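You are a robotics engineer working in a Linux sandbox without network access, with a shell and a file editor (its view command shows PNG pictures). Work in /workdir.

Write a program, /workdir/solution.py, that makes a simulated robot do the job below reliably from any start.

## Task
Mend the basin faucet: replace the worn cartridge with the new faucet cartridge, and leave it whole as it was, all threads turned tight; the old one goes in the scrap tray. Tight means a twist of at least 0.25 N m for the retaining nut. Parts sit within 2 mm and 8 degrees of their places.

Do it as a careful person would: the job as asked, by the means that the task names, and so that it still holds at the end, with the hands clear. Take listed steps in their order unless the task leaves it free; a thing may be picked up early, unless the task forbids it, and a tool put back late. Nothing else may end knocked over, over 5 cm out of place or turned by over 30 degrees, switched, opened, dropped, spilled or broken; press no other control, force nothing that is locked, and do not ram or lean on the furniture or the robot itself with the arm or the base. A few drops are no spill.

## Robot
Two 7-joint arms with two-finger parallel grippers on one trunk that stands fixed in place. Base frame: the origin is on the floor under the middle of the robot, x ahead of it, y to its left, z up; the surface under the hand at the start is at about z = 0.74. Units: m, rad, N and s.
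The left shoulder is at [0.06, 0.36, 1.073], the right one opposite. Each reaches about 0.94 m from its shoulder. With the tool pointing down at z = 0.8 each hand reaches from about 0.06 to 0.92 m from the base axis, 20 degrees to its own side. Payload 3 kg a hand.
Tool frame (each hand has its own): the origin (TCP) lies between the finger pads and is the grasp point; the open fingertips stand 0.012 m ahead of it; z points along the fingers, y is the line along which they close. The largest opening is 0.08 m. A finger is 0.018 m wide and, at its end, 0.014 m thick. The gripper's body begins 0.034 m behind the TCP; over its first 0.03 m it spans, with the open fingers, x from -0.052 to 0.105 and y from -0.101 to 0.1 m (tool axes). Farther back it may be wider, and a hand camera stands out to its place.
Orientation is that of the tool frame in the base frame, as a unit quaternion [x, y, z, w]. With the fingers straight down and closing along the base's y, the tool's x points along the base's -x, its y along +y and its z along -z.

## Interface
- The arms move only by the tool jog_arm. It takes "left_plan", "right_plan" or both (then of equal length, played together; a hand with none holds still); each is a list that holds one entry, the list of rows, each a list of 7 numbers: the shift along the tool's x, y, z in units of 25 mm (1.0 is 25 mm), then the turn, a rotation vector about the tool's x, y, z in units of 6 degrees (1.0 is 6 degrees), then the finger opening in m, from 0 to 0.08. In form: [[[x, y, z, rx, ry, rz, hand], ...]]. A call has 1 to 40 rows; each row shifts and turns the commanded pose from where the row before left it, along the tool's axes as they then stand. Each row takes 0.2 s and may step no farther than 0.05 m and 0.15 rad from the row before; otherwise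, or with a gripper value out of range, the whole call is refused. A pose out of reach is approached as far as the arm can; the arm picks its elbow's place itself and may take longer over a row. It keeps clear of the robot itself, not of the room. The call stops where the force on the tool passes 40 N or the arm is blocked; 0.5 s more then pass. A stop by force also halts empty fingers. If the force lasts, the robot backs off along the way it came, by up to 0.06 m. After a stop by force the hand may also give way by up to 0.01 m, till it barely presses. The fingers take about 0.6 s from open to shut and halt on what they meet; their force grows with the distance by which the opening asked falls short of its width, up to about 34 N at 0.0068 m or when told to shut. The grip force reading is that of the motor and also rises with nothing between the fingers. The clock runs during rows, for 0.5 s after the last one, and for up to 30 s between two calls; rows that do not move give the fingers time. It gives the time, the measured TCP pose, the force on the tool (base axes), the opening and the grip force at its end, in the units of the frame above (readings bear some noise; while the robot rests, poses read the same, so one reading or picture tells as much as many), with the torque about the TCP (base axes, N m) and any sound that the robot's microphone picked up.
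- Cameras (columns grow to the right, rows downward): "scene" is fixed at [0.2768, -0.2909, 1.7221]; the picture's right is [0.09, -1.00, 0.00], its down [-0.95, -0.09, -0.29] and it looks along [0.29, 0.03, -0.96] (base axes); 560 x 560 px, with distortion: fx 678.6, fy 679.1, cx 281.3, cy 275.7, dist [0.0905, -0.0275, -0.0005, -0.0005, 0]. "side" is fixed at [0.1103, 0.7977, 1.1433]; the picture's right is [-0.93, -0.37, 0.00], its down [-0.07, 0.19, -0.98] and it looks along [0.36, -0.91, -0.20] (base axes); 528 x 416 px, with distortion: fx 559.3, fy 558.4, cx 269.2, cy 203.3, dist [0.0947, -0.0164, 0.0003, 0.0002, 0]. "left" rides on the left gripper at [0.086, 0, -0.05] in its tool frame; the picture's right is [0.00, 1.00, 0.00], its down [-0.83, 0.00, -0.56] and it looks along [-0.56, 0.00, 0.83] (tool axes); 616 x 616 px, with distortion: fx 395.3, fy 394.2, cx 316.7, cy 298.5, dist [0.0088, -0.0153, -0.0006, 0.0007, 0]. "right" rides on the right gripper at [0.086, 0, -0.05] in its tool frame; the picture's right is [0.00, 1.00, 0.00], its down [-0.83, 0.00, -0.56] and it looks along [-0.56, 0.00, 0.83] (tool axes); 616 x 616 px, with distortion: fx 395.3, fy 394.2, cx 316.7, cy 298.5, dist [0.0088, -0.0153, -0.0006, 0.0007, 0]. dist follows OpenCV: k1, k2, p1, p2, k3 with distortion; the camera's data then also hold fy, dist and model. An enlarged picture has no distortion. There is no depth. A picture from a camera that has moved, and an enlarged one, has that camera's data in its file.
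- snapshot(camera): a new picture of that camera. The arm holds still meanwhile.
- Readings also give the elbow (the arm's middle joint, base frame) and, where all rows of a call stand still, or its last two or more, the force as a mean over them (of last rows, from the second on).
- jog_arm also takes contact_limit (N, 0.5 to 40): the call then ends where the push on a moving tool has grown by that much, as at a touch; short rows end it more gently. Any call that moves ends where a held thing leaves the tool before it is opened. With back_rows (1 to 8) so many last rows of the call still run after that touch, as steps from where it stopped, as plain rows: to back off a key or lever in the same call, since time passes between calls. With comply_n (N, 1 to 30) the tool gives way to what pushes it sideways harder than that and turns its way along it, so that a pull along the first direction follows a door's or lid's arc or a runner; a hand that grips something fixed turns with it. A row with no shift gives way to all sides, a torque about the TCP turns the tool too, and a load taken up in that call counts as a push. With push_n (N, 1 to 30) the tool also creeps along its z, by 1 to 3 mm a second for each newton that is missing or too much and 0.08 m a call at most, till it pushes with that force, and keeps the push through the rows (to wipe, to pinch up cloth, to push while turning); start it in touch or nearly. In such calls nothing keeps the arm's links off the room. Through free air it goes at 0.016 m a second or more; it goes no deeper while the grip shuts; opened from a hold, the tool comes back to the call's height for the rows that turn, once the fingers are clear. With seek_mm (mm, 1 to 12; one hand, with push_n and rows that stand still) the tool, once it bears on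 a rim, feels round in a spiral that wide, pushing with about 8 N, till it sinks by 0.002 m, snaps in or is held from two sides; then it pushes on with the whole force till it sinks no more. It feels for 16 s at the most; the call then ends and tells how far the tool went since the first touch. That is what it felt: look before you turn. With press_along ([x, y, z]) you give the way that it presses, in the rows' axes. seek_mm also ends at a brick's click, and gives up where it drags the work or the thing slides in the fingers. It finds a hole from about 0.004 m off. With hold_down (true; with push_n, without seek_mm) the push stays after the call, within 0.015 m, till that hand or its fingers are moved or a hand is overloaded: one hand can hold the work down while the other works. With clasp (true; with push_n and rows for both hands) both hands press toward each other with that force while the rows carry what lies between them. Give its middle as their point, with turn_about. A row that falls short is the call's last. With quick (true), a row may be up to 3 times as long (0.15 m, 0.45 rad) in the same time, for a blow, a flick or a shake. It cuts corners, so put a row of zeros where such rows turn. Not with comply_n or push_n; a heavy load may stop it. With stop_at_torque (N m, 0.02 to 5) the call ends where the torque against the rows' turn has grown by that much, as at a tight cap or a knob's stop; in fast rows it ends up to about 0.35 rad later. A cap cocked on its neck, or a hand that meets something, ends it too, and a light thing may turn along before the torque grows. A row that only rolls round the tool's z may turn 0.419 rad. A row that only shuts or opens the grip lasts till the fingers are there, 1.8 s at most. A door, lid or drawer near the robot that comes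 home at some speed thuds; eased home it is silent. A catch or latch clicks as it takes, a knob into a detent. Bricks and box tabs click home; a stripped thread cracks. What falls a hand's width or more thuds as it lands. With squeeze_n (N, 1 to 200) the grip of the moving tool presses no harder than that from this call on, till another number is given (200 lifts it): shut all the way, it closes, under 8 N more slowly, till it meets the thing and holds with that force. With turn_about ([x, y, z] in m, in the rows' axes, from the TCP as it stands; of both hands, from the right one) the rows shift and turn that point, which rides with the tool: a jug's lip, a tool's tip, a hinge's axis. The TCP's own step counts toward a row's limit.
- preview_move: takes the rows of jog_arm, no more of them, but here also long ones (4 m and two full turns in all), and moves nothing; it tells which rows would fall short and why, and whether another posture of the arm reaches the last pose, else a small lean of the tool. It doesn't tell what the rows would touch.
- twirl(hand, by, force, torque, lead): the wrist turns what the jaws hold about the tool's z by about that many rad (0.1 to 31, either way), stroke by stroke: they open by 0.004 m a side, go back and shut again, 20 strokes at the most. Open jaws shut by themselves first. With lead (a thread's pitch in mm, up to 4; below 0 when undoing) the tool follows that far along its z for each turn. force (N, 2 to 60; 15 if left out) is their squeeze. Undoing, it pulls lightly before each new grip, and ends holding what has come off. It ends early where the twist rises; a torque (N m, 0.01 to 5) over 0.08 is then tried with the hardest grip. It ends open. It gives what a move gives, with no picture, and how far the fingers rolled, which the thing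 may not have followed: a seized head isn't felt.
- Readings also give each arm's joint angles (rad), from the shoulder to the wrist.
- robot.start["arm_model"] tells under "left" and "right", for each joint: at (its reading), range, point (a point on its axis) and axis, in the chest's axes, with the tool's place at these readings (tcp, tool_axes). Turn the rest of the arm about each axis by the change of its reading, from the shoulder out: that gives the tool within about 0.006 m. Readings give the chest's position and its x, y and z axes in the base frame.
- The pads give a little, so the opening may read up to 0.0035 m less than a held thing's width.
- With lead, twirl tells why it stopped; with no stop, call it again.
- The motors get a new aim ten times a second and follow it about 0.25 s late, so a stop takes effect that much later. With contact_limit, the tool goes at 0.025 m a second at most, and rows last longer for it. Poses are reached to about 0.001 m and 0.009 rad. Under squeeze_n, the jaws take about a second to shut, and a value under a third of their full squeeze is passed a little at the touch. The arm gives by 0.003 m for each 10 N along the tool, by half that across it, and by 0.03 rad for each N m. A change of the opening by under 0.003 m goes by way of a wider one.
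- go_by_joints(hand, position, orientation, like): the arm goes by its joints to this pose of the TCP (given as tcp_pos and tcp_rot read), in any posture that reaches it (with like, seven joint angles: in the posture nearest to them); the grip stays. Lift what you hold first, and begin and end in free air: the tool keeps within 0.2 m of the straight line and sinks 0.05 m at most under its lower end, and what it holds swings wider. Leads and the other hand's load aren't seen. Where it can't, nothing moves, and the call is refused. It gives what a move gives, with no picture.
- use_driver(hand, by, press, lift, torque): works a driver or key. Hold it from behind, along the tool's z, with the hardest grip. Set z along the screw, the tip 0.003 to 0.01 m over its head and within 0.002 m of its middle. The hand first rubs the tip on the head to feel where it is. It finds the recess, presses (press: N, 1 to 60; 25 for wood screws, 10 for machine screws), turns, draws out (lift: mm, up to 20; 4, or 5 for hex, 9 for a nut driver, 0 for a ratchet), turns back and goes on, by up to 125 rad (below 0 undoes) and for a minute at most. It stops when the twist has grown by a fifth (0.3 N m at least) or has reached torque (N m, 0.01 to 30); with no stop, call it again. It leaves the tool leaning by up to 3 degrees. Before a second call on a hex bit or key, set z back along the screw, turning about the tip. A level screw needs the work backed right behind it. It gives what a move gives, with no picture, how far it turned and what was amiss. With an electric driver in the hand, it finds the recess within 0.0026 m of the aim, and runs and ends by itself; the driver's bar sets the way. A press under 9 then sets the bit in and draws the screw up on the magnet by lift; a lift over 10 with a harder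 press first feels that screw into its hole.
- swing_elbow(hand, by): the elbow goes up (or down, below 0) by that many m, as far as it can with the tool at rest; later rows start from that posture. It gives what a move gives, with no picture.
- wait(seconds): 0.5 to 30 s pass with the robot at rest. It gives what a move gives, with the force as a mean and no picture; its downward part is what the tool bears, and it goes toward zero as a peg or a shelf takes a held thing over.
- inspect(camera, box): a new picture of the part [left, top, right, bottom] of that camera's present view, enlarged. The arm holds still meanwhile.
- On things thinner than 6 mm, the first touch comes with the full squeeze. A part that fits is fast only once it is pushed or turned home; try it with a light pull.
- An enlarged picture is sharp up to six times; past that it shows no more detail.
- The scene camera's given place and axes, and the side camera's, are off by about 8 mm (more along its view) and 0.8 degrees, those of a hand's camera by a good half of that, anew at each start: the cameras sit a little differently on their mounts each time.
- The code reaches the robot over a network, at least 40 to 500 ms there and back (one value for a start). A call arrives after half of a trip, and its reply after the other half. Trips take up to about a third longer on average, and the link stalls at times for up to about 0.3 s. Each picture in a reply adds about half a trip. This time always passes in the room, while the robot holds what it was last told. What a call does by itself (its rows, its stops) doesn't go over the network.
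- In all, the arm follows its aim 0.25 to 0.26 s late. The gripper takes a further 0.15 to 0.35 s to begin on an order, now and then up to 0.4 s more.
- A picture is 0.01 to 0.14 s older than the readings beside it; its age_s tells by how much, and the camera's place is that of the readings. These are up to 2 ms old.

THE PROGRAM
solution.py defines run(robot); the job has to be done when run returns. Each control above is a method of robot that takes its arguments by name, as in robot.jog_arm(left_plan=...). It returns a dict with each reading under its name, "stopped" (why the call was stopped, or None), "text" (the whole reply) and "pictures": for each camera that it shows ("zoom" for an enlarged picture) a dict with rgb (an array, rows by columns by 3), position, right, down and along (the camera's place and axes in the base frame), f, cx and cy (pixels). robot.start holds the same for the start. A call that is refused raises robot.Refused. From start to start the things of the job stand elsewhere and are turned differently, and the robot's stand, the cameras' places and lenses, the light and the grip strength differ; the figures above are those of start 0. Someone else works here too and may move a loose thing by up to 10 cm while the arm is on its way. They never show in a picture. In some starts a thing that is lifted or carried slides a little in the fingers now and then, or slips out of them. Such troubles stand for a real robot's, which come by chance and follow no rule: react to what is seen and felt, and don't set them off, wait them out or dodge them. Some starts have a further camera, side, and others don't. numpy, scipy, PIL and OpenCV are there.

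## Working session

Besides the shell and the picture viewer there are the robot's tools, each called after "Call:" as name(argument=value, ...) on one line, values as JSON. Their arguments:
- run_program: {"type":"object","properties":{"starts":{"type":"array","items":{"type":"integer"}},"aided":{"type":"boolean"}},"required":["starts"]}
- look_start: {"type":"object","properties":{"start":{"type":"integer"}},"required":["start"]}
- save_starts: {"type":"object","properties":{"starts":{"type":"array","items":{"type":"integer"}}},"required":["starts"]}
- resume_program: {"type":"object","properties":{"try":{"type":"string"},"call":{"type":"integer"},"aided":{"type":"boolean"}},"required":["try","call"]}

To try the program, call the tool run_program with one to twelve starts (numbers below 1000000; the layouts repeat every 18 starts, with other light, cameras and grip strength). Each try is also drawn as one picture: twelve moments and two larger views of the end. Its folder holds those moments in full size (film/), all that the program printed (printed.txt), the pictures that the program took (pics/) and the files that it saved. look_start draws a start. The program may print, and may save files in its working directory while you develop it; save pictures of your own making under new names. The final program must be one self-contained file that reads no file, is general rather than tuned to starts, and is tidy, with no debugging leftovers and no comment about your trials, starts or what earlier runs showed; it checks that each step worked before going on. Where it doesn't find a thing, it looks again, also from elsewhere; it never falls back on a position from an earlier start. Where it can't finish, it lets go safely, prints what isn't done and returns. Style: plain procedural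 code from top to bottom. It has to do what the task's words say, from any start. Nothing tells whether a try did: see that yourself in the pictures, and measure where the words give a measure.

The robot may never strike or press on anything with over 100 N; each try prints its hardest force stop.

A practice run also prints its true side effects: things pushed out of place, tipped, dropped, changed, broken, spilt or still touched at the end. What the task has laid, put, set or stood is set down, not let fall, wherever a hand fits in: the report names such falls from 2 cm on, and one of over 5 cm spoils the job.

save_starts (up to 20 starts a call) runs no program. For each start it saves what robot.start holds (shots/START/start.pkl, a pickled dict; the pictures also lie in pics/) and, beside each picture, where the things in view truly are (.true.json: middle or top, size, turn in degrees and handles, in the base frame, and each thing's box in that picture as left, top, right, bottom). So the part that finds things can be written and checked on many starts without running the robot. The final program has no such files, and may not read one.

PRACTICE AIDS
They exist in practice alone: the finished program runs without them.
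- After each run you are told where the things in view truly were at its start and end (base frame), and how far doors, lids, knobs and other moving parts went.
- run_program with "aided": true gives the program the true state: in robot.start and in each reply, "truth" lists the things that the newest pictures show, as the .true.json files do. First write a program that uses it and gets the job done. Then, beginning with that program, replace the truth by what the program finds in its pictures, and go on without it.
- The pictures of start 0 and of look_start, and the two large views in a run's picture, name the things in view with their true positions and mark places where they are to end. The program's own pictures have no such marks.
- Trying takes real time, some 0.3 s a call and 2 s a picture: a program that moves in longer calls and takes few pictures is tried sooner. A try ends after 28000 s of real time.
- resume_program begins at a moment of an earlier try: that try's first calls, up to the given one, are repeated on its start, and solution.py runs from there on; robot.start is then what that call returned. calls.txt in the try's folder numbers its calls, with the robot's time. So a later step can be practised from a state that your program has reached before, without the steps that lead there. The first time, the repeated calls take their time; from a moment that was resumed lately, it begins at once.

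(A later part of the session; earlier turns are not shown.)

```bash
cd /workdir && cat dev/p/d_map.py dev/p/e_faucet.py
```

```text
# ---------------------------------------------------------------- room on the table

def cells(job, points):
    return (np.asarray(points)[..., :2] - job.corner) / CELL


def small_blobs(job, view, item):
    """The patches of a thing's colour that lie wholly in the picture and are small enough to be that thing."""
    _, labels, stats, middles = cv2.connectedComponentsWithStats(np.uint8(shade(job, view, item.colour) > 0.5))
    whole = in_picture(view, stats[:, :2]) & in_picture(view, stats[:, :2] + stats[:, 2:4])
    sizes = stats[:, 2:4].max(1) / [scale_at(view, point) for point in at_height(view, middles, job.table + item.middle)]
    return (whole & (sizes < 5 * item.radius))[labels]


def map_table(job, views):
    """Heights of what stands about: space is empty where some picture shows the table or the job's things through it.

    Of the rest, narrow things are taken to be low and broad ones, such as a leaflet, to lean back.
    """
    levels = np.arange(0, 0.28, 0.01)
    grid = job.corner + CELL * np.stack(np.meshgrid(np.arange(MAP_SIZE), np.arange(MAP_SIZE)), -1)
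    empty = np.zeros((len(levels), MAP_SIZE, MAP_SIZE), bool)
    bare = np.zeros((MAP_SIZE, MAP_SIZE), np.uint8)
    for view in views:
        table = shade(job, view, "table") > 0.5
        clear = table | small_blobs(job, view, job.new)
        masks = np.uint8(np.dstack([table, clear, clear | (shade(job, view, "red") > 0.5)]))
        masks = cv2.morphologyEx(masks, cv2.MORPH_CLOSE, np.ones((5, 5)))
        masks = cv2.morphologyEx(masks, cv2.MORPH_OPEN, np.ones((11, 11)))
        for index, level in enumerate(levels):
            points = np.dstack([grid, np.full(bare.shape, job.table + level)])
            seen = cv2.remap(masks, np.float32(project(view, points)), None, cv2.INTER_NEAREST)
            empty[index] |= seen[..., 1 if level < TRAY_HEIGHT - 0.005 else 2] > 0
            if index == 0:
                bare |= seen[..., 0]
    _, labels, stats, _ = cv2.connectedComponentsWithStats(cv2.morphologyEx(bare, cv2.MORPH_OPEN, np.ones((5, 5))))
    bare = np.uint8(labels == 1 + stats[1:, cv2.CC_STAT_AREA].argmax())
    top = cv2.fillConvexPoly(np.zeros_like(bare), cv2.convexHull(cv2.findNonZero(bare)), 1)
    job.edge_distance = cv2.distanceTransform(top, cv2.DIST_L2, 5) * CELL
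    heights = np.float32(np.where(empty.any(0), levels[empty.argmax(0)], levels[-1]))
    depth = cv2.distanceTransform(np.uint8(heights > 0), cv2.DIST_L2, 5) * CELL
    broad = cv2.dilate(np.uint8(depth > 0.06), np.ones((31, 31))) > 0
    heights = np.minimum(heights, np.where(broad, 0.015 + 1.5 * depth, 0.088))
    heights[job.edge_distance < 0.02] = 0
    beside_robot = (grid - job.top[:2]) @ job.outward[:2] > 0.19
    heights[(job.edge_distance == 0) & beside_robot] = 0.15
    job.heights = heights
    take_off_map(job, job.faucet)


def take_off_map(job, item):
    """A thing whose shape and place are known needs no entry in the map."""
    covered = footprint(job, placed(item.solids, item.position, item.axes))
    job.heights[cv2.dilate(covered, np.ones((9, 9))) > 0] = 0
    job.heights = cv2.morphologyEx(job.heights, cv2.MORPH_OPEN, np.ones((3, 3)))


def footprint(job, solids):
    heights = np.zeros((MAP_SIZE, MAP_SIZE), np.float32)
    for solid in solids:
        outline = cv2.convexHull(np.int32(np.round(cells(job, solid))))
        top = float(solid[:, 2].max() - job.table)
        heights = np.maximum(heights, cv2.fillConvexPoly(np.zeros_like(heights), outline, top))
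    return heights


def height_map(job, spread, without=()):
    """Heights of all things but those named and the held one, each widened by spread."""
    solids = []
    for item in (job.faucet, job.tray, *job.parts):
        if item.position is not None and all(item is not other for other in (job.held, *without)):
            solids += placed(item.solids, item.position, item.axes)
    size = 2 * round(spread / CELL) + 1
    return cv2.dilate(np.maximum(job.heights, footprint(job, solids)),
                      cv2.getStructuringElement(cv2.MORPH_ELLIPSE, (size, size)))


def hand_boxes(narrow, wide):
    """The hand as boxes in tool axes, each given by two corners; its fingers cover these openings."""
    layers = (0.009, 0.014, -0.008, FINGERTIP), (0.0105, 0.02, -0.019, -0.008), (0.0105, 0.026, -0.034, -0.019)
    return np.sort(HAND + [[(-half, side * narrow / 2, back), (half, side * (wide / 2 + thickness), front)]
                           for side in (-1, 1) for half, thickness, back, front in layers], axis=1)


def hand_points(opening):
    return np.vstack([filling(*box, [0.012, 0.012, 1]) for box in hand_boxes(opening, opening)])


def gap(boxes, points):
    """The least distance between boxes and points."""
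    return np.sqrt((np.maximum(np.maximum(boxes[:, :1] - points, points - boxes[:, 1:]), 0) ** 2).sum(2).min())


def part_points(part, position, axes):
    return position + part.points @ axes.T


def surroundings(job, part):
    """Points on all that stands round a part."""
    rows, columns = 2 * np.array(np.nonzero(job.heights[::2, ::2]))
    tops = np.c_[job.corner + CELL * np.c_[columns, rows], job.heights[rows, columns]]
    points = np.vstack([tops * [1, 1, share] + UP * job.table for share in (0.3, 0.65, 1)]
                       + [part_points(item, item.position, item.axes)
                          for item in (job.faucet, job.tray, *job.parts) if item is not part])
    return points[np.linalg.norm((points - part.position)[:, :2], axis=1) < 0.22]


def map_value(job, grid, points):
    index = np.clip(np.int32(np.round(cells(job, points))), 0, MAP_SIZE - 1)
    return grid[index[..., 1], index[..., 0]]


def clearance(job, heights, points, position, axes):
    """How far these points of the tool are above whatever is under them."""
    points = position + points @ axes.T
    return (points[:, 2] - job.table - map_value(job, heights, points)).min()


def wrist_has_room(job, position, axes):
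    """Whether the wrist is well ahead of the shoulder there, and off what stands beside the robot."""
    wrist = position - 0.2 * axes[:, 2]
    return np.linalg.norm((wrist - shoulder(job, job.hand))[:2]) > 0.26 \
        and (wrist - job.top) @ job.outward < max((position - job.top) @ job.outward + 0.03, 0.13)


def reachable(job, position, axes):
    row = np.r_[(position - job.aim) @ job.aim_axes / 0.025, turn_between(job.aim_axes, axes) / np.radians(6), job.opening]
    return wrist_has_room(job, position, axes) \
        and "every row is in reach" in job.robot.preview_move(**{job.hand + "_plan": [[row.tolist()]]})["text"]


def route(job, goal, axes, margin):
    """The poses on the way to the goal, or to the lowest safe place above it. A held part stays as low as it can."""
    heights = height_map(job, 0.012)
    points = hand_points(max(job.opening, reading(job, "grip_width")))
    if job.held:
        points = np.vstack([points, part_points(job.held, *job.in_hand)])
    neutral = downward(job.neutral)
    first, last = turn_between(neutral, job.aim_axes), turn_between(neutral, axes)
    count = 2 + int(max(np.linalg.norm((goal - job.aim)[:2]) / 0.008, np.linalg.norm(last - first) / 0.07))
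    path = [(job.aim + share * (goal - job.aim), neutral @ turned(first + share * (last - first)))
            for share in np.linspace(0, 1, count)]
    floors = np.array([pose[0][2] - clearance(job, heights, points, *pose) + margin for pose in path])
    floors[0], floors[-1] = max(floors[0], job.aim[2]), max(floors[-1], goal[2])
    levels = np.minimum(np.maximum.accumulate(floors), np.maximum.accumulate(floors[::-1])[::-1])
    levels = np.maximum(levels[1:], levels[:-1]) if job.held else np.full(count - 1, floors.max())
    poses, begin = [], 0
    for end in range(1, count):
        if end in (count // 2, count - 1) and np.linalg.norm(last - first) > 2 or end == count - 1 \
                or np.ptp(levels[begin:end + 1]) > 0.015:
            level = levels[begin:end].max()
            poses += [(np.r_[path[i][0][:2], level], path[i][1]) for i in (begin, end)]
            begin = end
    return poses + [(np.r_[goal[:2], floors[-1]], axes)]


def travel(job, goal, axes):
    """Takes the empty hand to the goal or just above it; tells whether it got there. After a bump it turns back."""
    for margin in (0.012, 0.05):
        before = job.aim_axes
        if not glide(job, *route(job, goal, axes, margin)):
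            return True
        shift(job, 0.015 * UP, step=0.003, contact_limit=12)
        move(job, (job.aim + 0.015 * UP, before), turn_step=0.07, contact_limit=8)
    return False


# ---------------------------------------------------------------- the faucet

def draw_back(job, hand):
    """Takes a hand up and back toward its shoulder."""
    use_hand(job, hand)
    home = shoulder(job, hand)
    raised = np.r_[job.aim[:2], max(job.aim[2] + 0.01, job.table + 0.3)]
    fly(job, (raised, job.aim_axes), (home + 0.33 * heading(yaw_of(job.aim - home)) + 0.08 * UP, job.aim_axes))


def spot_lever(job, camera, picture):
    """The middle and yaw of the red and blue dots on the lever, checked in an enlarged picture; or None."""
    level = job.table + LEVER_SEAT + HUB_HEIGHT
    view = as_view(picture)
    for marks in dot_pairs(view, scale_at(view, at_height(view, view.centre, level)))[:4]:
        guess = at_height(view, marks[:2], level)
        close = enlarge(job, camera, view, guess, 0.04)
        for close_marks in dot_pairs(close, scale_at(close, guess))[:1]:
            red, blue = at_height(close, dot_pixels(close_marks), level)
            if abs(np.linalg.norm(red - blue) / DOT_GAP - 1) < 0.2:
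                return (red + blue) / 2, yaw_of(red - blue) - np.pi / 2
    return None


def find_faucet(job):
    found = spot_lever(job, "scene", job.robot.start["pictures"]["scene"])
    if not found:
        for hand in ("left", "right"):
            draw_back(job, hand)
        found = spot_lever(job, "scene", job.robot.snapshot(camera="scene")["pictures"]["scene"])
    for hand, inward in (("left", -1), ("right", 1)):
        for reach, bearing in ((0.36, 0), (0.52, 0), (0.42, 0.5 * inward)):
            if not found:
                use_hand(job, hand)
                place = shoulder(job, hand) * [1, 1, 0] + reach * heading(bearing) + UP * (job.table + 0.36)
                fly(job, (place, downward(bearing)))
                found = spot_lever(job, hand, job.robot.snapshot(camera=hand)["pictures"][hand])
                draw_back(job, hand)
    if not found:
        raise GiveUp("the faucet was not found")
    job.top, job.yaw = found
    hand, idle = sorted(("left", "right"), key=lambda side: np.linalg.norm(shoulder(job, side) - job.top))
    draw_back(job, idle)
    use_hand(job, hand)
    job.neutral = yaw_of(job.top - shoulder(job, hand))


def fit_camera(job, sights, height_doubt):
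    """Solves for the camera's error on its mount and the lever's dots, from pictures of them from several sides."""
    def misfit(x):
        dots = x[6:9] + np.outer([0.5, -0.5], heading(x[9] + np.pi / 2)) * DOT_GAP
        errors = [(project(corrected(view, x[:6]), dots) - pixels) / scale_at(view, job.top) / 0.0001
                  for view, pixels in sights]
        return np.r_[np.ravel(errors), x[:3] / 0.005, x[3:6] / 0.008, (x[8] - job.top[2]) / height_doubt]

    x = least_squares(misfit, np.r_[job.mount, job.top, job.yaw], x_scale=0.001, loss="soft_l1", f_scale=2).x
    job.mount, job.top, job.yaw = x[:6], x[6:9], x[9]


def measure_faucet(job):
    """Looks at the lever from several sides and touches it. Gives the pictures."""
    views, sights = [], []
    job.opening = 0.08
    over = job.top - 0.02 * heading(job.yaw)
    fly(job, (np.r_[over[:2], max(job.aim[2], over[2] + 0.15)], downward(job.yaw)))
    for ahead, height, turn in ((-0.01, 0.11, 0), (0, 0.08, -1.1), (0, 0.05, -1.1), (-0.03, 0.05, 0),
                                (0, 0.05, 1.1), (0, 0.08, 1.1)):
        yaw = job.neutral + np.clip(wrap(job.yaw - job.neutral) + turn, -WRIST_RANGE, WRIST_RANGE)
        fly(job, (job.top + ahead * heading(job.yaw) + height * UP, downward(yaw)))
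        view = as_view(job.robot.snapshot(camera=job.hand)["pictures"][job.hand])
        views.append(view)
        scale = scale_at(view, job.top)
        for marks in dot_pairs(view, scale):
            if np.linalg.norm(marks[:2] - project(corrected(view, job.mount), job.top)) < 0.04 * scale:
                sights.append((view, dot_pixels(marks)))
                fit_camera(job, sights, 0.01)
                break
    if len(sights) < 4:
        raise GiveUp("the lever's dots were not seen from near")
    job.opening = 0
    fly(job, (job.top + 0.03 * UP, downward(job.yaw)))
    if not lower_to(job, job.top[2] - 0.012, force=3, step=0.0012):
        raise GiveUp("the lever was not felt")
    job.top[2] = tool_pose(job)[0][2] - FINGERTIP
    shift(job, 0.04 * UP)
    fit_camera(job, sights, 0.0001)
    job.table = job.top[2] - LEVER_SEAT - HUB_HEIGHT
    job.corner = job.top[:2] - CELL * MAP_SIZE / 2
    job.outward = heading(job.yaw + np.pi / 2) * np.sign(heading(job.yaw + np.pi / 2) @ job.top)
    job.faucet.position, job.faucet.axes = np.r_[job.top[:2], job.table], turned(UP * (job.yaw + np.pi))
    for part in (job.lever, job.nut, job.old):
        seat(job, part)
    return [corrected(view, job.mount) for view in views]


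def seat(job, part):
    part.position, part.axes = job.faucet.position + UP * part.seat, job.faucet.axes


def survey(job):
    """Pictures of the table in front of the faucet and beside it."""
    views = []
    job.opening = 0.08
    for inward in (-0.02, 0.2):
        place = job.faucet.position - 0.15 * heading(job.yaw) - inward * job.outward + 0.28 * UP
        fly(job, (np.r_[job.aim[:2], place[2]], job.aim_axes), (place, downward(job.yaw)))
        views.append(look(job))
    return views


def learn_table_colour(job, views):
    values = []
    around = job.faucet.position + lattice(np.linspace(0.05, 0.2, 20), np.linspace(-0.2, 0.2, 40), [0]) @ job.faucet.axes.T
    for view in views:
        pixels = project(view, around)
        values.append(sample(tints(view), pixels[in_picture(view, pixels)]))
    job.table_tint = np.median(np.vstack(values), axis=0)
```

```bash
cd /workdir && cat dev/p/f_find.py
```

```text
# ---------------------------------------------------------------- fitting a shape to a picture

def depth_inside(view, solids, pixels):
    """By how many pixels each pixel lies inside the outline of the solids."""
    depth = np.full(len(pixels), -1e4)
    for solid in solids:
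        corners = project(view, solid)
        corners = corners[cv2.convexHull(np.float32(corners), returnPoints=False)[:, 0]]
        normals = (np.roll(corners, -1, axis=0) - corners)[:, ::-1] * [-1, 1]
        normals /= np.linalg.norm(normals, axis=1, keepdims=True) + 1e-9
        depth = np.maximum(depth, (pixels @ normals.T - (corners * normals).sum(1)).min(1))
    return depth


def outline_depth(view, item, pose, pixels):
    coloured = item.coloured if abs(pose[1][2, 2]) > 0.5 else item.coloured_lying
    return np.minimum(depth_inside(view, placed(coloured, *pose), pixels),
                      -depth_inside(view, placed(item.pale, *pose), pixels))


def pixels_round(view, item, pose, margin, stride):
    corners = project(view, np.vstack(placed(item.solids, *pose)))
    low, high = np.clip([corners.min(0) - margin, corners.max(0) + margin], -300, 900)
    return lattice(np.arange(low[0], high[0] + 1, stride), np.arange(low[1], high[1] + 1, stride), [0])[:, :2]


def visible(view, pixels):
    columns, rows = np.clip(pixels, 0, np.array(view.hidden.shape[::-1]) - 1).astype(int).T
    return in_picture(view, pixels) & (view.hidden[rows, columns] == 0)


def edge_points(view, image, item, pose, reach):
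    """The sharpest edges of the image within reach of the thing's outline. A mask counts where it falls outward."""
    stride = max(1.0, item.radius * scale_at(view, pose[0]) / 30)
    pixels = pixels_round(view, item, pose, stride, stride)
    depth = outline_depth(view, item, pose, pixels)
    pixels, depth = pixels[np.abs(depth) < stride / 2], depth[np.abs(depth) < stride / 2]
    if len(pixels) == 0:
        return pixels
    inward = np.stack([outline_depth(view, item, pose, pixels + nudge) - depth for nudge in 0.1 * np.eye(2)], 1) / 0.1
    steps = np.linspace(-1, 1, 49) * max(reach * scale_at(view, pose[0]), 2.5)
    lines = pixels[:, None] + (steps - depth[:, None])[..., None] * inward[:, None]
    values = sample(image, lines)
    rise = values[:, 6:] - values[:, :-6]
    rise = np.linalg.norm(rise, axis=2) if image.ndim == 3 else cv2.blur(rise, (5, 1))
    best = rise.argmax(1)
    points = lines[np.arange(len(lines)), best + 3]
    sharp = rise.max(1) > 0.2 * np.percentile(rise.max(1), 80)
    return points[(best > 0) & (best < rise.shape[1] - 1) & sharp & visible(view, points)]


def moved(item, pose, frame, doubt, x):
    """The pose shifted along the frame's axes and turned about them, by x times each doubt that is not zero."""
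    change = np.array(doubt, float)
    change[change > 0] *= x
    pivot, turn = pose[0] + pose[1][:, 2] * max(item.hold, item.middle), turned(frame @ change[3:])
    return pivot + frame @ change[:3] + turn @ (pose[0] - pivot), turn @ pose[1]


def fit_pose(view, mask, item, pose, frame, doubt, reach):
    """Moves the pose till the thing's outline lies on the edges of the mask, then on those of the picture."""
    def misfit(x, points, allowance):
        errors = outline_depth(view, item, moved(item, pose, frame, doubt, x), points) / scale_at(view, pose[0])
        return np.r_[errors / (1 + (errors / allowance) ** 2) ** 0.25 / 0.0002 * np.sqrt(30 / len(points)), x]

    x = np.zeros(np.count_nonzero(doubt))
    picture = cv2.GaussianBlur(np.float32(view.rgb), (0, 0), 0.7)
    for image, span in ((mask, reach), (mask, reach / 2), (mask, 0.003), (picture, 0.001), (picture, 0.0007)):
        points = edge_points(view, image, item, moved(item, pose, frame, doubt, x), span)
        if len(points) > 20:
            x = least_squares(misfit, x, args=(points, span / 4), method="lm", max_nfev=60, xtol=1e-3, ftol=1e-3).x
    return moved(item, pose, frame, doubt, x)


def fit_lever(lever, sights, pose, frame, doubt):
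    """The lever's pose that gives its dots the marks seen in these views."""
    def misfit(x):
        dots, errors = placed(lever.dots, *moved(lever, pose, frame, doubt, x)), [x]
        for view, marks in sights:
            rims = [project(view, dot) for dot in dots]
            expected = dot_marks(*[(rim.mean(0), np.cov(rim.T, bias=True) / 2) for rim in rims])
            errors.append((expected - marks) / scale_at(view, pose[0]) / DOT_NOISE)
        return np.concatenate(errors)

    fits = [least_squares(misfit, [0, 0, 0, 0, pitch, 0], method="lm") for pitch in (-2, -1, 0, 1, 2)]
    return moved(lever, pose, frame, doubt, min(fits, key=lambda fit: fit.cost).x)


def agreement(view, mask, item, pose, fineness=20):
    """How well the thing in this pose explains the mask, from 0 to 1. It is low too if little of it is in sight."""
    scale = scale_at(view, pose[0])
    pixels = pixels_round(view, item, pose, 0.008 * scale, max(1, item.radius * scale / fineness))
    depth, shown = outline_depth(view, item, pose, pixels), visible(view, pixels)
    inside, seen = (depth > 0) & shown, (sample(mask, pixels) > 0.5) & shown & (depth > -0.008 * scale)
    return (inside & seen).sum() / max((inside | seen).sum(), item.least_shown * (depth > 0).sum(), 1)


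def edge_support(view, item, pose):
    """Of the edges near the thing's outline, the share that lies on it."""
    points = edge_points(view, cv2.GaussianBlur(np.float32(view.rgb), (0, 0), 0.7), item, pose, 0.004)
    return (np.abs(outline_depth(view, item, pose, points)) < 0.0013 * scale_at(view, pose[0])).sum() / max(len(points), 20)


def likeness(view, mask, item, pose):
    """The mask of a colourless thing is blurred by glare, so its edges count too."""
    return agreement(view, mask, item, pose) * (0.65 + 0.45 * edge_support(view, item, pose) if item.colour == "other" else 1)


def best_pose(view, mask, item, poses, fineness=20):
    return max(poses, key=lambda pose: agreement(view, mask, item, pose, fineness))


def best_cover(view, mask, item, poses):
    """Of these poses, each shifted sideways as suits it, the one that covers most of the mask and least else."""
    middle, play = middle_of(item, poses[0]), 18
    stride, steps = item.radius * scale_at(view, middle) / 10, np.arange(-60, 61)
    pixels = project(view, middle) + stride * lattice(steps, steps, [0])[:, :2]
    votes = np.float32((2 * sample(mask, pixels) - 1) * visible(view, pixels)).reshape(len(steps), -1)
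    inner = pixels.reshape(*votes.shape, 2)[play:-play, play:-play]
    shapes = [outline_depth(view, item, pose, inner.reshape(-1, 2)).reshape(inner.shape[:2]) > 0 for pose in poses]
    covers = np.array([cv2.matchTemplate(votes, np.float32(shape), cv2.TM_CCORR) for shape in shapes])
    best, row, column = np.unravel_index(covers.argmax(), covers.shape)
    offset = at_height(view, project(view, middle) + stride * (np.array([column, row]) - play), middle[2]) - middle
    return poses[best][0] + offset, poses[best][1]


# ---------------------------------------------------------------- finding things

def screened(job, view, item):
    """The view, knowing what else may hide a thing on the table or, for the colourless lever, be taken for it."""
    others = [other for other in (job.faucet, job.tray, *job.parts) if other is not item and other.position is not None]
    result = SimpleNamespace(**vars(view))
    result.hidden = view.hidden | shadow(view, [
        solid for other in others
        for solid in placed(other.solids, *(held_pose(job) if other is job.held else (other.position, other.axes)))
        if solid[:, 2].max() > job.table + 0.033 or item is job.lever and other is not job.tray])
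    if item is job.lever:
        ground = at_height(view, np.dstack(np.indices(view.hidden.shape)[::-1]), job.table)
        result.hidden |= map_value(job, (job.heights > 0) | (job.edge_distance < 0.008), ground)
    return result


def held_pose(job):
    position, axes = tool_pose(job)
    return position + axes @ job.in_hand[0], axes @ job.in_hand[1]


def in_work_area(job, point):
    offset = (point - job.faucet.position) @ job.faucet.axes
    return offset[0] > -0.09 and np.linalg.norm(offset) < 0.45


def in_tray(job, point):
    return job.tray.position is not None and \
        (np.abs((point - job.tray.position) @ job.tray.axes)[:2] < [0.068, 0.053]).all()


def resting_poses(job, item, centre, stance, count, first_yaw=0.0):
    """The thing resting in that stance with its middle over that point, turned to so many yaws."""
    on_plate = gap(PLATE[None], [(centre - job.faucet.position) @ job.faucet.axes * [1, 1, 0]]) == 0
    level = job.table + (0 if item is job.tray else PLATE[1, 2] if on_plate else TRAY_FLOOR * in_tray(job, centre))
    centre = np.r_[centre[:2], level + item.middle * stance[2, 2] - (item.points @ stance[2]).min()]
    all_axes = [turned(UP * yaw) @ stance for yaw in first_yaw + np.arange(count) * 2 * np.pi / count]
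    return [(centre - item.middle * axes[:, 2], axes) for axes in all_axes]


def middle_of(item, pose=None):
    position, axes = pose or (item.position, item.axes)
    return position + item.middle * axes[:, 2]


def other_end_up(item, pose):
    axes = pose[1] * [1, -1, -1]
    return middle_of(item, pose) - item.middle * axes[:, 2], axes


def bore_edge(view, nut):
    """How strongly an edge runs round in the nut's nearer face, or None if too little of that face shows."""
    sight = view.position - middle_of(nut)
    facing = sight @ nut.axes[:, 2] / np.linalg.norm(sight)
    rings = np.array([turned_solid((radius, nut.middle * (1 + np.sign(facing)))) for radius in np.linspace(0.017, 0.0245, 16)])
    pixels = project(view, nut.position + rings @ nut.axes.T)
    shown = visible(view, pixels[0]) & visible(view, pixels[-1])
    if abs(facing) < 0.35 or shown.mean() < 0.4:
        return None
    values = np.log(sample(cv2.GaussianBlur(np.float32(view.rgb[..., 0]), (0, 0), 1), pixels[:, shown]) + 10)
    return np.median(np.abs(values[3:] - values[:-3]).max(0))


def note_pose(job, view, item, pose):
    """Notes where a thing is. The nut is taken to have the same end up as before, unless the view shows the other."""
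    reverse = item is job.nut and pose[1][:, 2] @ item.axes[:, 2] < 0
    item.position, item.axes = other_end_up(item, pose) if reverse else pose
    edge = bore_edge(view, item) if item is job.nut else None
    if edge is not None and (edge > BORE_EDGE) == ((view.position - middle_of(item)) @ item.axes[:, 2] > 0):
        item.position, item.axes = other_end_up(item, (item.position, item.axes))


def candidates(job, view, mask, item):
    """The middles of the mask's patches that are near the faucet and of about the thing's size."""
    blobs = cv2.morphologyEx(np.uint8((mask > 0.5) & (view.hidden == 0)), cv2.MORPH_OPEN, np.ones((3, 3)))
    _, _, stats, middles = cv2.connectedComponentsWithStats(blobs)
    return [centre for centre, area in zip(at_height(view, middles, job.table + item.middle)[1:], stats[1:, cv2.CC_STAT_AREA])
            if 0.25 < area / np.pi / (item.radius * scale_at(view, centre)) ** 2 < 4 and in_work_area(job, centre)]


def fit_stance(job, view, mask, item, centre, stance):
    """The pose near the centre in which the thing, resting in that stance, fits the view best."""
    doubt = [0.03, 0.03, 0, 0, 0, 0.3]
    pose = best_cover(view, mask, item, resting_poses(job, item, centre, stance, 60))
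    pose = fit_pose(view, mask, item, pose, np.eye(3), doubt, 0.4 * item.radius)
    poses = resting_poses(job, item, middle_of(item, pose), stance, 36, yaw_of((pose[1] @ stance.T)[:, 0]))
    return fit_pose(view, mask, item, best_pose(view, mask, item, poses, 40), np.eye(3), doubt, 0.25 * item.radius)


def spot(job, item, view):
    """Notes where the view shows the thing on the table; tells whether it does."""
    if item is job.lever and spot_dots(job, view):
        return True
    view, mask = screened(job, view, item), shade(job, view, item.colour)
    best = LIKENESS, None
    for centre, stance in product(candidates(job, view, mask, item), item.stances):
        if best[0] < 1:
            pose = fit_stance(job, view, mask, item, centre, stance)
            as_before = item.position is not None and np.linalg.norm((middle_of(item, pose) - middle_of(item))[:2]) < 0.02
            score = likeness(view, mask, item, pose) - 0.05 * (stance is not item.stances[0]) + 0.12 * as_before
            if score > best[0] and stands_free(job, view, item, pose):
                best = score, pose
    if best[1]:
        note_pose(job, view, item, best[1])
    return bool(best[1])


def stands_free(job, view, item, pose):
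    """Whether the thing is clear of the faucet's body and the ground shows round it, unlike round a printed picture."""
    if np.linalg.norm((part_points(item, *pose) - job.faucet.position)[:, :2], axis=1).min() < 0.024:
        return False
    scale = scale_at(view, pose[0])
    pixels = pixels_round(view, item, pose, 0.025 * scale, 4)
    depth = depth_inside(view, placed(item.solids, *pose), pixels) / scale
    pixels = pixels[(depth < -0.003) & (depth > -0.025) & visible(view, pixels)]
    return len(pixels) > 0 and sample(shade(job, view, "other"), pixels).mean() < 0.85


def sight_dots(job, near, within):
    """An enlarged view of the lever's dots with their marks, in a list; it is empty if none show near that point."""
    view = look(job)
    scale = scale_at(view, near)
    for marks in dot_pairs(view, scale)[:4]:
        offset = (marks[:2] - project(view, near)) / scale
        if np.linalg.norm(offset) < within:
            point = near + offset @ view.axes[:2]
            close = corrected(enlarge(job, job.hand, view, point, 0.02), job.mount)
            for close_marks in dot_pairs(close, scale_at(close, point)):
                if are_dots(close_marks, scale_at(close, point)):
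                    return [(close, close_marks)]
    return []


def lever_from_dots(view, marks, level):
    """The pose of an upright lever whose dots show so at that level."""
    red, blue = at_height(view, dot_pixels(marks), level)
    return (red + blue) / 2 - HUB_HEIGHT * UP, turned(UP * (yaw_of(red - blue) + np.pi / 2))


def shows_dots(lever):
    return tilt_of(lever.axes) < 1.2


def top_of(pose):
    return pose[0] + HUB_HEIGHT * pose[1][:, 2]


def measure_lever(job):
    """Looks at the lever from above and at a slant, and notes how it stands or leans; tells whether it is there."""
    lever, sights = job.lever, []
    top = top_of((lever.position, lever.axes))
    overlook(job, top, top[2] - job.table + 0.15)
    sights += sight_dots(job, top, 0.045)
    if not sights:
        return False
    pose = lever_from_dots(*sights[0], top[2])
    yaw = job.neutral + np.clip(wrap(back_yaw(pose[1]) - job.neutral), -WRIST_RANGE, WRIST_RANGE)
    travel(job, top_of(pose) + 0.04 * UP, downward(yaw))
    sights += sight_dots(job, top_of(pose), 0.04)
    lever.position, lever.axes = fit_lever(lever, sights, pose, pose[1], [0.03, 0.03, 0.03, 0.2, 0.5, 0.5])
    if tilt_of(lever.axes) < 0.07:
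        lever.position, lever.axes = lever_from_dots(*sights[-1], top_of((lever.position, lever.axes))[2])
    return True


def spot_dots(job, view):
    """Notes an upright lever where its dots show in the view and again in an enlarged one; tells whether they do."""
    level = job.table + HUB_HEIGHT
    for marks in dot_pairs(view, scale_at(view, at_height(view, view.centre, level)))[:6]:
        pose = lever_from_dots(view, marks, level)
        if in_work_area(job, pose[0]) and sight_dots(job, top_of(pose), 0.005):
            job.lever.position, job.lever.axes = pose
            return True
    return False


def overlook(job, point, height):
    """Brings the camera straight over the point."""
    heights, points = height_map(job, 0.012), hand_points(0.08)
    now = yaw_of(-job.aim_axes[:, 0])
    options = []
    for yaw in wrist_yaws(job, np.radians(20)):
        axes = downward(yaw, -0.35)
        position = np.r_[point[:2], job.table + height] - axes @ CAMERA_PLACE
        cost = 0.01 * abs(wrap(yaw - now)) + 0.015 * (yaw - job.neutral) ** 2
        options.append((cost - min(clearance(job, heights, points, position, axes), 0.06), position, axes))
    job.opening = 0.08
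    travel(job, *min(options, key=lambda option: option[0])[1:])


def find(job, item):
    """Looks for a thing on the table, first where it was and then from other places, and measures it from above."""
    front = job.faucet.position - 0.12 * heading(job.yaw)
    points = [front + offset for offset in (0, -0.2 * job.outward, 0.1 * job.outward,
                                            0.13 * heading(job.yaw) - 0.2 * job.outward, 0.15 * heading(job.yaw))]
    if item.position is not None:
        points.insert(0, middle_of(item))
    for index, point in enumerate(points):
        overlook(job, point, 0.33 if index else 0.26)
        for _ in range(3):
            if not spot(job, item, look(job)):
                break
            if np.linalg.norm((middle_of(item) - point)[:2]) < 0.012:
                if item is job.lever and shows_dots(item) and measure_lever(job):
                    return
                close = look(job, middle_of(item), 0.11 if item is job.lever else 2.5 * item.radius)
                if spot(job, item, close):
                    return
                break
            point = middle_of(item)
            overlook(job, point, 0.26)
    raise GiveUp("the " + item.name + " was not found")


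def check_place(job, item):
    """Measures a thing again from near by, if enough of it is in sight; tells whether it may still be there."""
    pose = item.position, item.axes
    if item is job.lever:
        view = screened(job, look(job), item)
        if not shows_dots(item) or not visible(view, project(view, [top_of(pose)])).all():
            return True
        sights = sight_dots(job, top_of(pose), 0.01)
        if sights:
            item.position, item.axes = fit_lever(item, sights, pose, np.eye(3), [0.005, 0.005, 1e-4, 1e-3, 1e-3, 0.1])
        return bool(sights)
    view = look(job) if over_faucet(job, item) else screened(job, look(job), item)
    pixels = pixels_round(view, item, pose, 0, 3)
    if visible(view, pixels[outline_depth(view, item, pose, pixels) > 0]).mean() < 0.45:
        return True
    mask = shade(job, view, item.colour)
    pose = fit_pose(view, mask, item, pose, np.eye(3), [0.005, 0.005, 0, 0, 0, 0], 0.005)
    there = agreement(view, mask, item, pose) > LIKENESS
    if there:
        note_pose(job, view, item, pose)
    return there


def over_faucet(job, part):
    return np.linalg.norm((part.position - job.faucet.position)[:2]) < 0.06 and part.position[2] > job.table + 0.05


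def on_axis(job, part):
    return over_faucet(job, part) and np.linalg.norm((part.position - job.faucet.position)[:2]) < 0.008 \
        and tilt_of(part.axes) < 0.12


def find_on_faucet(job, part):
    """Looks whether the part is on the faucet, and notes how it sits."""
    seat(job, part)
    if part is job.lever:
        return measure_lever(job) and over_faucet(job, part)
    job.opening = 0.08
    travel(job, part.position + UP * (part.hold + 0.06), downward(job.yaw))
    view = look(job, middle_of(part), 0.055)
    mask = shade(job, view, part.colour)
    poses = [(part.position + UP * rise, part.axes) for rise in np.arange(0, 0.031, 0.003)]
    pose = fit_pose(view, mask, part, best_pose(view, mask, part, poses), np.eye(3), [0.0005, 0.0005, 0.01, 0, 0, 0], 0.004)
    part.position, part.axes = pose
    return agreement(view, mask, part, pose) > LIKENESS


def measure_held(job):
    """Measures how the part sits in the fingers now; tells whether it could."""
    part, (position, axes), pose = job.held, tool_pose(job), held_pose(job)
    if part is job.lever:
        sights = shows_dots(part) and sight_dots(job, top_of(pose), 0.04)
        if not sights:
            return False
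        pose = fit_lever(part, sights, pose, axes, [0.001, 0.001, 0.008, 0.01, 0.5, 0.05])
    else:
        view = look(job)
        mask = shade(job, view, part.colour)
        poses = [(pose[0] - UP * slide, pose[1]) for slide in np.arange(-0.012, 0.018, 0.002)]
        pose = fit_pose(view, mask, part, best_pose(view, mask, part, poses), axes,
                        [0.0005, 0.001, 0.01, 0, 0.02, 0], 0.004)
        if agreement(view, mask, part, pose) < 0.75:
            return False
    job.in_hand = axes.T @ (pose[0] - position), axes.T @ pose[1]
    return True
```

```bash
cd /workdir && cat dev/p/g_handle.py
```

```text
# ---------------------------------------------------------------- taking a part

def wrist_yaws(job, step=np.radians(10)):
    return job.neutral + np.arange(-WRIST_RANGE, WRIST_RANGE + 1e-6, step)


def wrist_turn(job, yaw):
    return abs(wrap(yaw - job.neutral))


def tilt_of(axes):
    return np.arccos(np.clip(axes[2, 2], -1, 1))


def back_yaw(axes):
    """The way that a hand's camera looks, or the way from a part's front to its back."""
    return yaw_of(np.cross(UP, axes[:, 1] * np.sign(axes[2, 2] + 1e-9)))


def stroke_start(job, sense):
    """The hand's yaw at the start of a stroke on the nut; sense is 1 to do it up and -1 to undo it."""
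    room = WRIST_RANGE - STROKE / 2
    return job.neutral + np.clip(wrap(job.yaw - job.neutral), -room, room) + sense * STROKE / 2


def fitting_axes(job, part, axes_in_hand):
    """How the hand must be turned to put the part on the faucet, or None if it can't be."""
    axes = job.faucet.axes @ axes_in_hand.T
    if part is job.nut:
        axes = turned(UP * (stroke_start(job, 1) - back_yaw(axes))) @ axes
    upright = tilt_of(-axes) < (0.06 if part is job.nut else 0.15)
    return axes if upright and wrist_turn(job, back_yaw(axes)) < WRIST_RANGE + 0.01 else None


def unrest(job, part, axes):
    """How badly a part comes to rest if let go so: below 1 it will stand, at 1 it lies flat, above 2 it will not."""
    tilt = tilt_of(axes)
    if tilt < 0.7 * np.arctan2(part.radius, part.middle):
        return tilt
    height = part.middle * axes[2, 2] - (part.points @ axes[2]).min()
    return 1 + min(8 * abs(tilt - np.pi / 2), 1.2) + 0.5 * abs(np.sin(2 * tilt)) + 30 * max(height - part.radius, 0) \
        + 2 * abs(axes[2, 0]) * (part is job.lever)


def grip_places(job, part):
    """Where the fingers can go on a part as it stands or lies: a point, how much higher, the width, the hand's yaws."""
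    axis, both_ways = part.axes[:, 2], np.array([0, np.pi])
    point, length = part.position + part.hold * axis, part.points[:, 2].max()
    spare = part.spare if axis[2] > 0.6 else 0.004
    if np.hypot(*axis[:2]) < (0.6 if part.sides == 4 else 0.17):
        if part is job.nut:
            point = middle_of(part) + UP * (part.hold - part.middle)
        places = [(point, spare, part.width, back_yaw(part.axes) + np.arange(part.sides) * 2 * np.pi / part.sides)]
    else:
        places = [(point if part is job.lever else middle_of(part), spare, 2 * part.radius, yaw_of(axis) + both_ways)]
    if abs(axis[2]) < 0.17:
        over_bore = 0.02 * UP * (part is job.nut)
        places += [(part.position + axis * length / 2 + over_bore, 0.002, length, yaw_of(axis) + np.pi / 2 + both_ways)] \
            * (part is not job.lever)
    elif part is job.lever:
        places += [(part.position + part.axes @ on_handle, 0.002 if axis[2] > 0 else 0.01, HANDLE_WIDTH,
                    yaw_of(part.axes[:, 0]) + both_ways) for on_handle in ((0.04, 0, 0.023), (0.068, 0, 0.027))]
    return places


def grip_cost(job, part, width, yaw, pitch):
    """Low for a hand that is at ease and can put the part on the faucet, or at least stand it up."""
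    axes = downward(yaw, pitch)
    cost = 0.2 * abs(pitch) + 0.01 * wrist_turn(job, yaw) + max(wrist_turn(job, yaw) - WRIST_RANGE, 0)
    cost += 0.4 * sum(np.linalg.norm(turn_between(axes, other)) < 0.35 for other in job.failed_grips)
    if part is job.old:
        return cost + 0.5 * (width > 2 * part.radius)
    fitting = fitting_axes(job, part, axes.T @ part.axes) if width == part.width else None
    cost += 1 if fitting is None else 0.05 * abs(wrap(back_yaw(fitting) - job.yaw)) + tilt_of(-fitting)
    return cost + min(unrest(job, part, downward(yaw, later) @ axes.T @ part.axes) for later in PITCHES)


def grip_options(job, part, point, spare, width, yaws):
    """Ways to grip a part at one place. A leaning hand may come in sideways and grip short of the middle."""
    level, hand = part_points(part, part.position, part.axes)[:, 2].min(), hand_points(width)
    off_middle = np.linalg.norm((point - middle_of(part))[:2])
    for yaw, pitch in product(yaws, PITCHES):
        axes, back = downward(yaw, pitch), -np.sign(pitch) * heading(yaw)
        least_rise = max(level + 0.0015 - point[2] - (hand @ axes[2]).min(), 0)
        most_rise = spare + 0.007 * abs(pitch)
        if least_rise > most_rise or wrist_turn(job, yaw) > WRIST_LIMIT:
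            continue
        cost, approaches = grip_cost(job, part, width, yaw, pitch) + 2 * off_middle, [(0, 0 * UP)]
        if abs(pitch) > 0.25:
            approaches += [(short * width / 2, 0.014 * UP + 0.06 * back) for short in (0, 0.3, 0.55)]
        for (short, way), rise, room in product(approaches, np.linspace(least_rise, most_rise, 3), (FINGER_ROOM, 0.011)):
            yield SimpleNamespace(cost=cost + 10 * rise + 40 * short + 0.3 * way.any() + 30 * (FINGER_ROOM - room),
                                  point=point + rise * UP + short * back, axes=axes, width=width,
                                  opening=min(width + room, 0.08), way=way)


def grip_room(job, part, option, around):
    """How near the hand comes to something on its way to that grip; none if the part can't come out that way."""
    own = part_points(part, part.position, part.axes)
    if gap(UNDER_SPOUT, (own + option.way - job.faucet.position) @ job.faucet.axes) == 0:
        return 0
    boxes = hand_boxes(option.width + 0.009, option.opening)
    offsets = [share * option.way for share in (0, 0.25, 0.5, 0.75) if option.way.any()] \
        + [option.way + height * UP for height in np.arange(0, 0.1, 0.008)]
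    room = 0.004
    for (points, weight), offset in product(((own, 4 if part.sides == 4 else 1.3), (around, 1)), offsets):
        room = room and min(room, weight * gap(boxes, (points - option.point - offset) @ option.axes))
    return room


def brushing(part, others, way):
    """How much a part brushes against other things when it is moved that way."""
    own = part_points(part, part.position, part.axes)
    return sum((others.query(own + share * way)[0] < 0.003).mean() for share in np.linspace(0.25, 1, 7))


def choose_grip(job, part):
    around, best = surroundings(job, part), (np.inf, None)
    others = KDTree(around)
    options = [option for place in grip_places(job, part) for option in grip_options(job, part, *place)]
    for option in sorted(options, key=lambda option: option.cost):
        if option.cost < best[0]:
            room = grip_room(job, part, option, around)
            cost = option.cost + 400 * (0.004 - room)
            if room > 0.0005 and cost < best[0]:
                cost += 30 * brushing(part, others, option.way) if option.way.any() else 0
                if cost < best[0] and reachable(job, option.point, option.axes):
                    best = cost, option
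    return best[1]


def tried_before(job, places):
    """A cost for places that the present part was already meant to go to."""
    return sum(0.3 * (np.linalg.norm(places - place, axis=-1) < 0.05) for place in job.tried_places)


def drag_ways(job, part, around):
    """Ways along which a part may be drawn, each with a cost that grows with contacts and falls with the room gained."""
    others, plan = KDTree(around), KDTree(around[:, :2])
    for yaw, length in product(np.arange(16) * np.pi / 8, (0.03, 0.06, 0.09)):
        way = length * heading(yaw)
        end = (middle_of(part) + way)[:2]
        if map_value(job, job.edge_distance, end) > 0.05:
            room = min(plan.query(end)[0], 0.07)
            yield 2 * length + 3 * brushing(part, others, way) - 10 * room + tried_before(job, end), way


def choose_drag(job, part):
    """The hand's pose with the shut fingers on top of a part, and the way to draw it."""
    own, around, boxes = part_points(part, part.position, part.axes), surroundings(job, part), hand_boxes(0, 0)
    around = around[around[:, 2] > own[:, 2].min() + 0.005]
    tops = own[own[:, 2] > own[:, 2].max() - 0.004]
    tops = tops[np.unique(np.round(tops[:, :2] / 0.012), axis=0, return_index=True)[1]]
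    ways, best = sorted(drag_ways(job, part, around), key=lambda way: way[0]), (np.inf,)
    holds = [(0.2 * abs(pitch) + 0.03 * wrist_turn(job, yaw) + 15 * np.linalg.norm((top - middle_of(part))[:2]),
              top - downward(yaw, pitch) @ [-0.009 * np.sign(pitch), 0, FINGERTIP], downward(yaw, pitch))
             for top, yaw, pitch in product(tops, wrist_yaws(job, 0.3), (-1, -0.7, -0.35, 0, 0.5))]
    for cost, point, axes in sorted(holds, key=lambda hold: hold[0]):
        def free(way):
            return all(gap(boxes, (around - point - share * way) @ axes) > 0.003 for share in np.linspace(0, 1, 7))

        if ways and cost + ways[0][0] < best[0] and free(0.06 * UP):
            way_cost, way = next((option for option in ways if free(option[1])), (np.inf, None))
            if cost + way_cost < best[0] and reachable(job, point, axes):
                best = cost + way_cost, point, axes, way
    if len(best) == 1:
        raise GiveUp("the fingers can't get at the " + part.name)
    return best[1:]


def drag(job, part):
    """Sets the shut fingers on a part that they can't get round, and draws it to where there is more room."""
    point, axes, way = choose_drag(job, part)
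    job.tried_places.append((middle_of(part) + way)[:2])
    job.opening = 0
    if travel(job, point + 0.035 * UP, axes):
        lower_to(job, point[2] - 0.012, force=3, step=0.002)
        shift(job, way, step=0.004, push_n=5, press_along=(-UP @ axes).tolist())
        shift(job, 0.035 * UP, step=0.005, contact_limit=12)


def note_held(job, part):
    position, axes = tool_pose(job)
    job.held, job.in_hand = part, (axes.T @ (part.position - position), axes.T @ part.axes)


def grips(job, width):
    return abs(reading(job, "grip_width") - width) < 0.0045


def grip(job, width):
    """Squeezes something that wide with full force, but no farther, so that it can't be shot from the fingers."""
    opening = job.opening
    set_fingers(job, width - SQUEEZE)
    if grips(job, width):
        return True
    set_fingers(job, opening)
    return False


def come_down(job, point, axes):
    """Lowers the open fingers round a part; tells whether they got there."""
    settle(job, np.r_[point[:2], job.aim[2]], axes)
    if lower_to(job, point[2], force=5, step=0.004):
        there = job.aim[2] < point[2] + 0.002
        shift(job, UP * (0.001 if there else 0.02))
        return there
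    return True


def take_loose(job, part):
    chosen = choose_grip(job, part)
    if not chosen or len(job.failed_grips) >= 3:
        job.failed_grips.clear()
        drag(job, part)
        return False
    job.opening = chosen.opening
    middle, axis = middle_of(part), part.axes[:, 2]
    there = travel(job, chosen.point + chosen.way + 0.035 * UP, chosen.axes) and check_place(job, part)
    if part.axes[:, 2] @ axis < 0:
        return False
    job.failed_grips.append(chosen.axes)
    point = chosen.point + middle_of(part) - middle
    if not (there and come_down(job, point + chosen.way, chosen.axes)):
        return False
    way_out = job.aim, job.aim_axes
    if chosen.way.any():
        shift(job, -chosen.way, step=0.004, contact_limit=5)
    gripped = grip(job, chosen.width)
    if gripped:
        job.failed_grips.clear()
        position, axes = tool_pose(job)
        part.position = part.position - axes[:, 1] * ((point - position) @ axes[:, 1])
        if chosen.width == job.new.width:
            part.axes = turned(UP * wrap(4 * (back_yaw(axes) - back_yaw(part.axes))) / 4) @ part.axes
        check_place(job, part)
        note_held(job, part)
    if chosen.way.any():
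        move(job, way_out, step=0.004, contact_limit=12)
    return gripped


def take_from_faucet(job, part):
    axes = downward(stroke_start(job, -1) if part is job.nut else back_yaw(part.axes))
    point = part.position + part.hold * UP
    job.opening = part.width + FINGER_ROOM
    if not travel(job, point + 0.03 * UP, axes):
        return False
    keep_elbow_in(job, [(point, axes), *[(point, downward(stroke_start(job, 1)))] * (part is job.nut)])
    if not come_down(job, point, axes):
        return False
    if part is job.nut:
        undo_nut(job)
    if not grip(job, part.width):
        return False
    part.position = tool_pose(job)[0] - part.hold * UP
    note_held(job, part)
    return True


def lift(job):
    """Raises the held part straight up till it is clear of what it stood on or in; tells whether it came."""
    room = clearance(job, height_map(job, 0), part_points(job.held, *job.in_hand), job.aim, job.aim_axes)
    return not shift(job, UP * max(0.014 - room, 0.005), step=0.005)


def carry(job, goal, axes):
    """Takes the held part to just above the goal, higher after each bump; tells whether it could be measured there."""
    for margin in (0.018, 0.035, 0.06, 0.1):
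        stopped = glide(job, *route(job, goal, axes, margin))
        if stopped:
            shift(job, 0.01 * UP, step=0.003, contact_limit=12)
        measured = measure_held(job)
        if not stopped:
            return measured
    raise GiveUp("the " + job.held.name + " kept bumping into something")


def release_opening(job):
    return min(float(reading(job, "grip_width")) + FINGER_ROOM, 0.08)


def release(job):
    part, job.held = job.held, None
    part.position, part.axes = held_pose(job)
    set_fingers(job, release_opening(job))
    shift(job, -0.045 * job.aim_axes[:, 2], step=0.01)


# ---------------------------------------------------------------- setting a part down

def parking_places(job, part):
    """Free places for a part and the hand around it, best first, as rows of cost, x, y and the hand's yaw."""
    scrap = footprint(job, placed([drum(0.035, 0, 0.075)], job.tray.position, np.eye(3)))
    heights = np.maximum(height_map(job, 0.012, without=[part]), scrap)
    hold = max(part.hold, FINGERTIP)
    body = part_points(part, -UP * hold, np.eye(3)) * [1, -1, -1]
    points = np.vstack([hand_points(part.width + FINGER_ROOM), body])
    spots = job.faucet.position + lattice(*[np.arange(-0.32, 0.321, 0.008)] * 2, [0])
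    offsets, edge = spots - job.faucet.position, map_value(job, job.edge_distance, spots)
    costs = (np.linalg.norm(offsets, axis=1) + 5 * np.maximum(offsets @ job.outward - 0.1, 0)
             + 2 * np.maximum(0.07 - edge, 0) + 5 * np.maximum(offsets @ heading(job.yaw) + 0.03, 0))
    usable = (map_value(job, heights, spots) == 0) & (edge > 0.038) & (costs < 0.6)
    spots, costs = spots[usable], costs[usable]
    places = []
    for yaw in wrist_yaws(job):
        world = spots[:, None] + UP * hold + points @ downward(yaw).T
        free = (world[..., 2] - job.table - map_value(job, heights, world) > -0.001).all(1)
        free &= (map_value(job, job.edge_distance, world[:, -len(body):]) > 0.005).all(1)
        places += [(cost + 0.015 * (yaw - job.neutral) ** 2, *spot[:2], yaw)
                   for cost, spot in zip(costs[free], spots[free])]
    if not places:
        raise GiveUp("no room was found for the " + part.name)
    return np.array(sorted(places))


def leave_room_for_nut(job, places):
    """The lever's parking places, each weighed with the best place that it leaves for the nut."""
    places, nuts = places[:3000], parking_places(job, job.nut)[:3000]
    across = np.c_[-np.sin(nuts[:, 3]), np.cos(nuts[:, 3])]
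    nut_and_fingers = nuts[:, None, 1:3] + [[-0.045], [0], [0.045]] * across[:, None]
    for place in places:
        handle = -heading(place[3])[:2]
        offsets = nut_and_fingers - place[1:3]
        gaps = np.linalg.norm(offsets - np.clip(offsets @ handle, 0, 0.08)[..., None] * handle, axis=2)
        place[0] += nuts[(gaps > [0.048, 0.066, 0.048]).all(1), 0].min(initial=1.0)
    return places[np.argsort(places[:, 0])]


def righting_yaw(job, axes):
    """The hand's yaw for the next quarter turn of a part that lies so, or None if it will stand."""
    if axes[2, 2] > 0.6:
        return None
    if axes[2, 2] > -0.7:
        return yaw_of(-axes[:, 2])
    return min(yaw_of(axes[:, 1]) + np.array([0, np.pi]), key=lambda yaw: wrist_turn(job, yaw))


def choose_set_down(job, places, level):
    """The hand's pose that stands the held part at one of the places, or lays it where it can be stood up next."""
    part, options = job.held, []
    hand, body = hand_points(release_opening(job)), part_points(part, *job.in_hand)
    points = np.vstack([hand, body])
    for pitch in PITCHES:
        lowest = (points @ downward(0, pitch)[2]).min()
        fall = (body @ downward(0, pitch)[2]).min() - lowest
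        rest = abs(pitch) if part is job.old else unrest(job, part, downward(0, pitch) @ job.in_hand[1])
        for yaw in wrist_yaws(job) if fall < 0.012 else ():
            axes = downward(yaw, pitch)
            part_axes, middle = axes @ job.in_hand[1], axes @ middle_of(part, job.in_hand)
            next_yaw = None if part is job.old else righting_yaw(job, part_axes)
            turns = np.abs(wrap((yaw if part is job.nut else back_yaw(part_axes)) - places[:, 3]))
            costs = places[:, 0] + rest + 10 * fall + 0.1 * (turns if next_yaw is None else wrist_turn(job, next_yaw))
            options += [(cost, np.r_[place[1:3] - middle[:2], level - lowest], axes, place, next_yaw)
                        for cost, place in zip(costs, places)]
    heights = height_map(job, 0.007)
    for _, position, axes, place, next_yaw in sorted(options, key=lambda option: option[0]):
        if next_yaw is not None:
            next_grip = np.r_[place[1:3], level + 0.025], downward(next_yaw, 0.5)
            if not wrist_has_room(job, *next_grip) or clearance(job, heights, hand, *next_grip) < 0:
                continue
        if clearance(job, heights, points, position, axes) > -0.001 and reachable(job, position, axes):
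            return position, axes
    raise GiveUp("no way was found to set the " + job.held.name + " down")


def set_down(job, level):
    """Lowers the held part till it stands or the hand all but does, and lets go of it; tells whether it got so low."""
    hand_down, part_down = [level - (points @ job.aim_axes[2]).min()
                            for points in (hand_points(release_opening(job)), part_points(job.held, *job.in_hand))]
    hand_down += TIP_ROOM
    touched = lower_to(job, max(hand_down, part_down - 0.015), step=0.002)
    if job.aim[2] > part_down + 0.018 or not touched and job.aim[2] > hand_down + 0.002:
        shift(job, 0.02 * UP, step=0.005)
        return False
    if job.held is job.lever and held_pose(job)[1][2, 0] < -0.2:
        lower_to(job, hand_down, force=14, step=0.002)
    release(job)
    return True


def park(job):
    places = parking_places(job, job.held)
    if job.held is job.lever and on_axis(job, job.nut) and shows_dots(job.lever):
        places = leave_room_for_nut(job, places)
    places = places[np.unique(np.round(places[:, 1:3] / 0.02), axis=0, return_index=True)[1]]
    places[:, 0] += tried_before(job, places[:, 1:3])
    for _ in range(6):
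        before = job.in_hand[1]
        position, axes = choose_set_down(job, places, job.table)
        carry(job, position, axes)
        if np.linalg.norm(turn_between(before, job.in_hand[1])) < 0.1:
            if set_down(job, job.table):
                job.tried_places.append(position[:2])
                return
            places = places[np.linalg.norm(places[:, 1:3] - position[:2], axis=1) > 0.05]
    raise GiveUp("the " + job.held.name + " could not be set down")


def put_in_tray(job):
    position, axes = choose_set_down(job, np.array([[0, *job.tray.position[:2], job.yaw]]), job.table + TRAY_FLOOR)
    carry(job, position + 0.045 * UP, axes)
    if not (check_place(job, job.tray) and set_down(job, job.table + TRAY_FLOOR)):
        park(job)
        find(job, job.tray)
```

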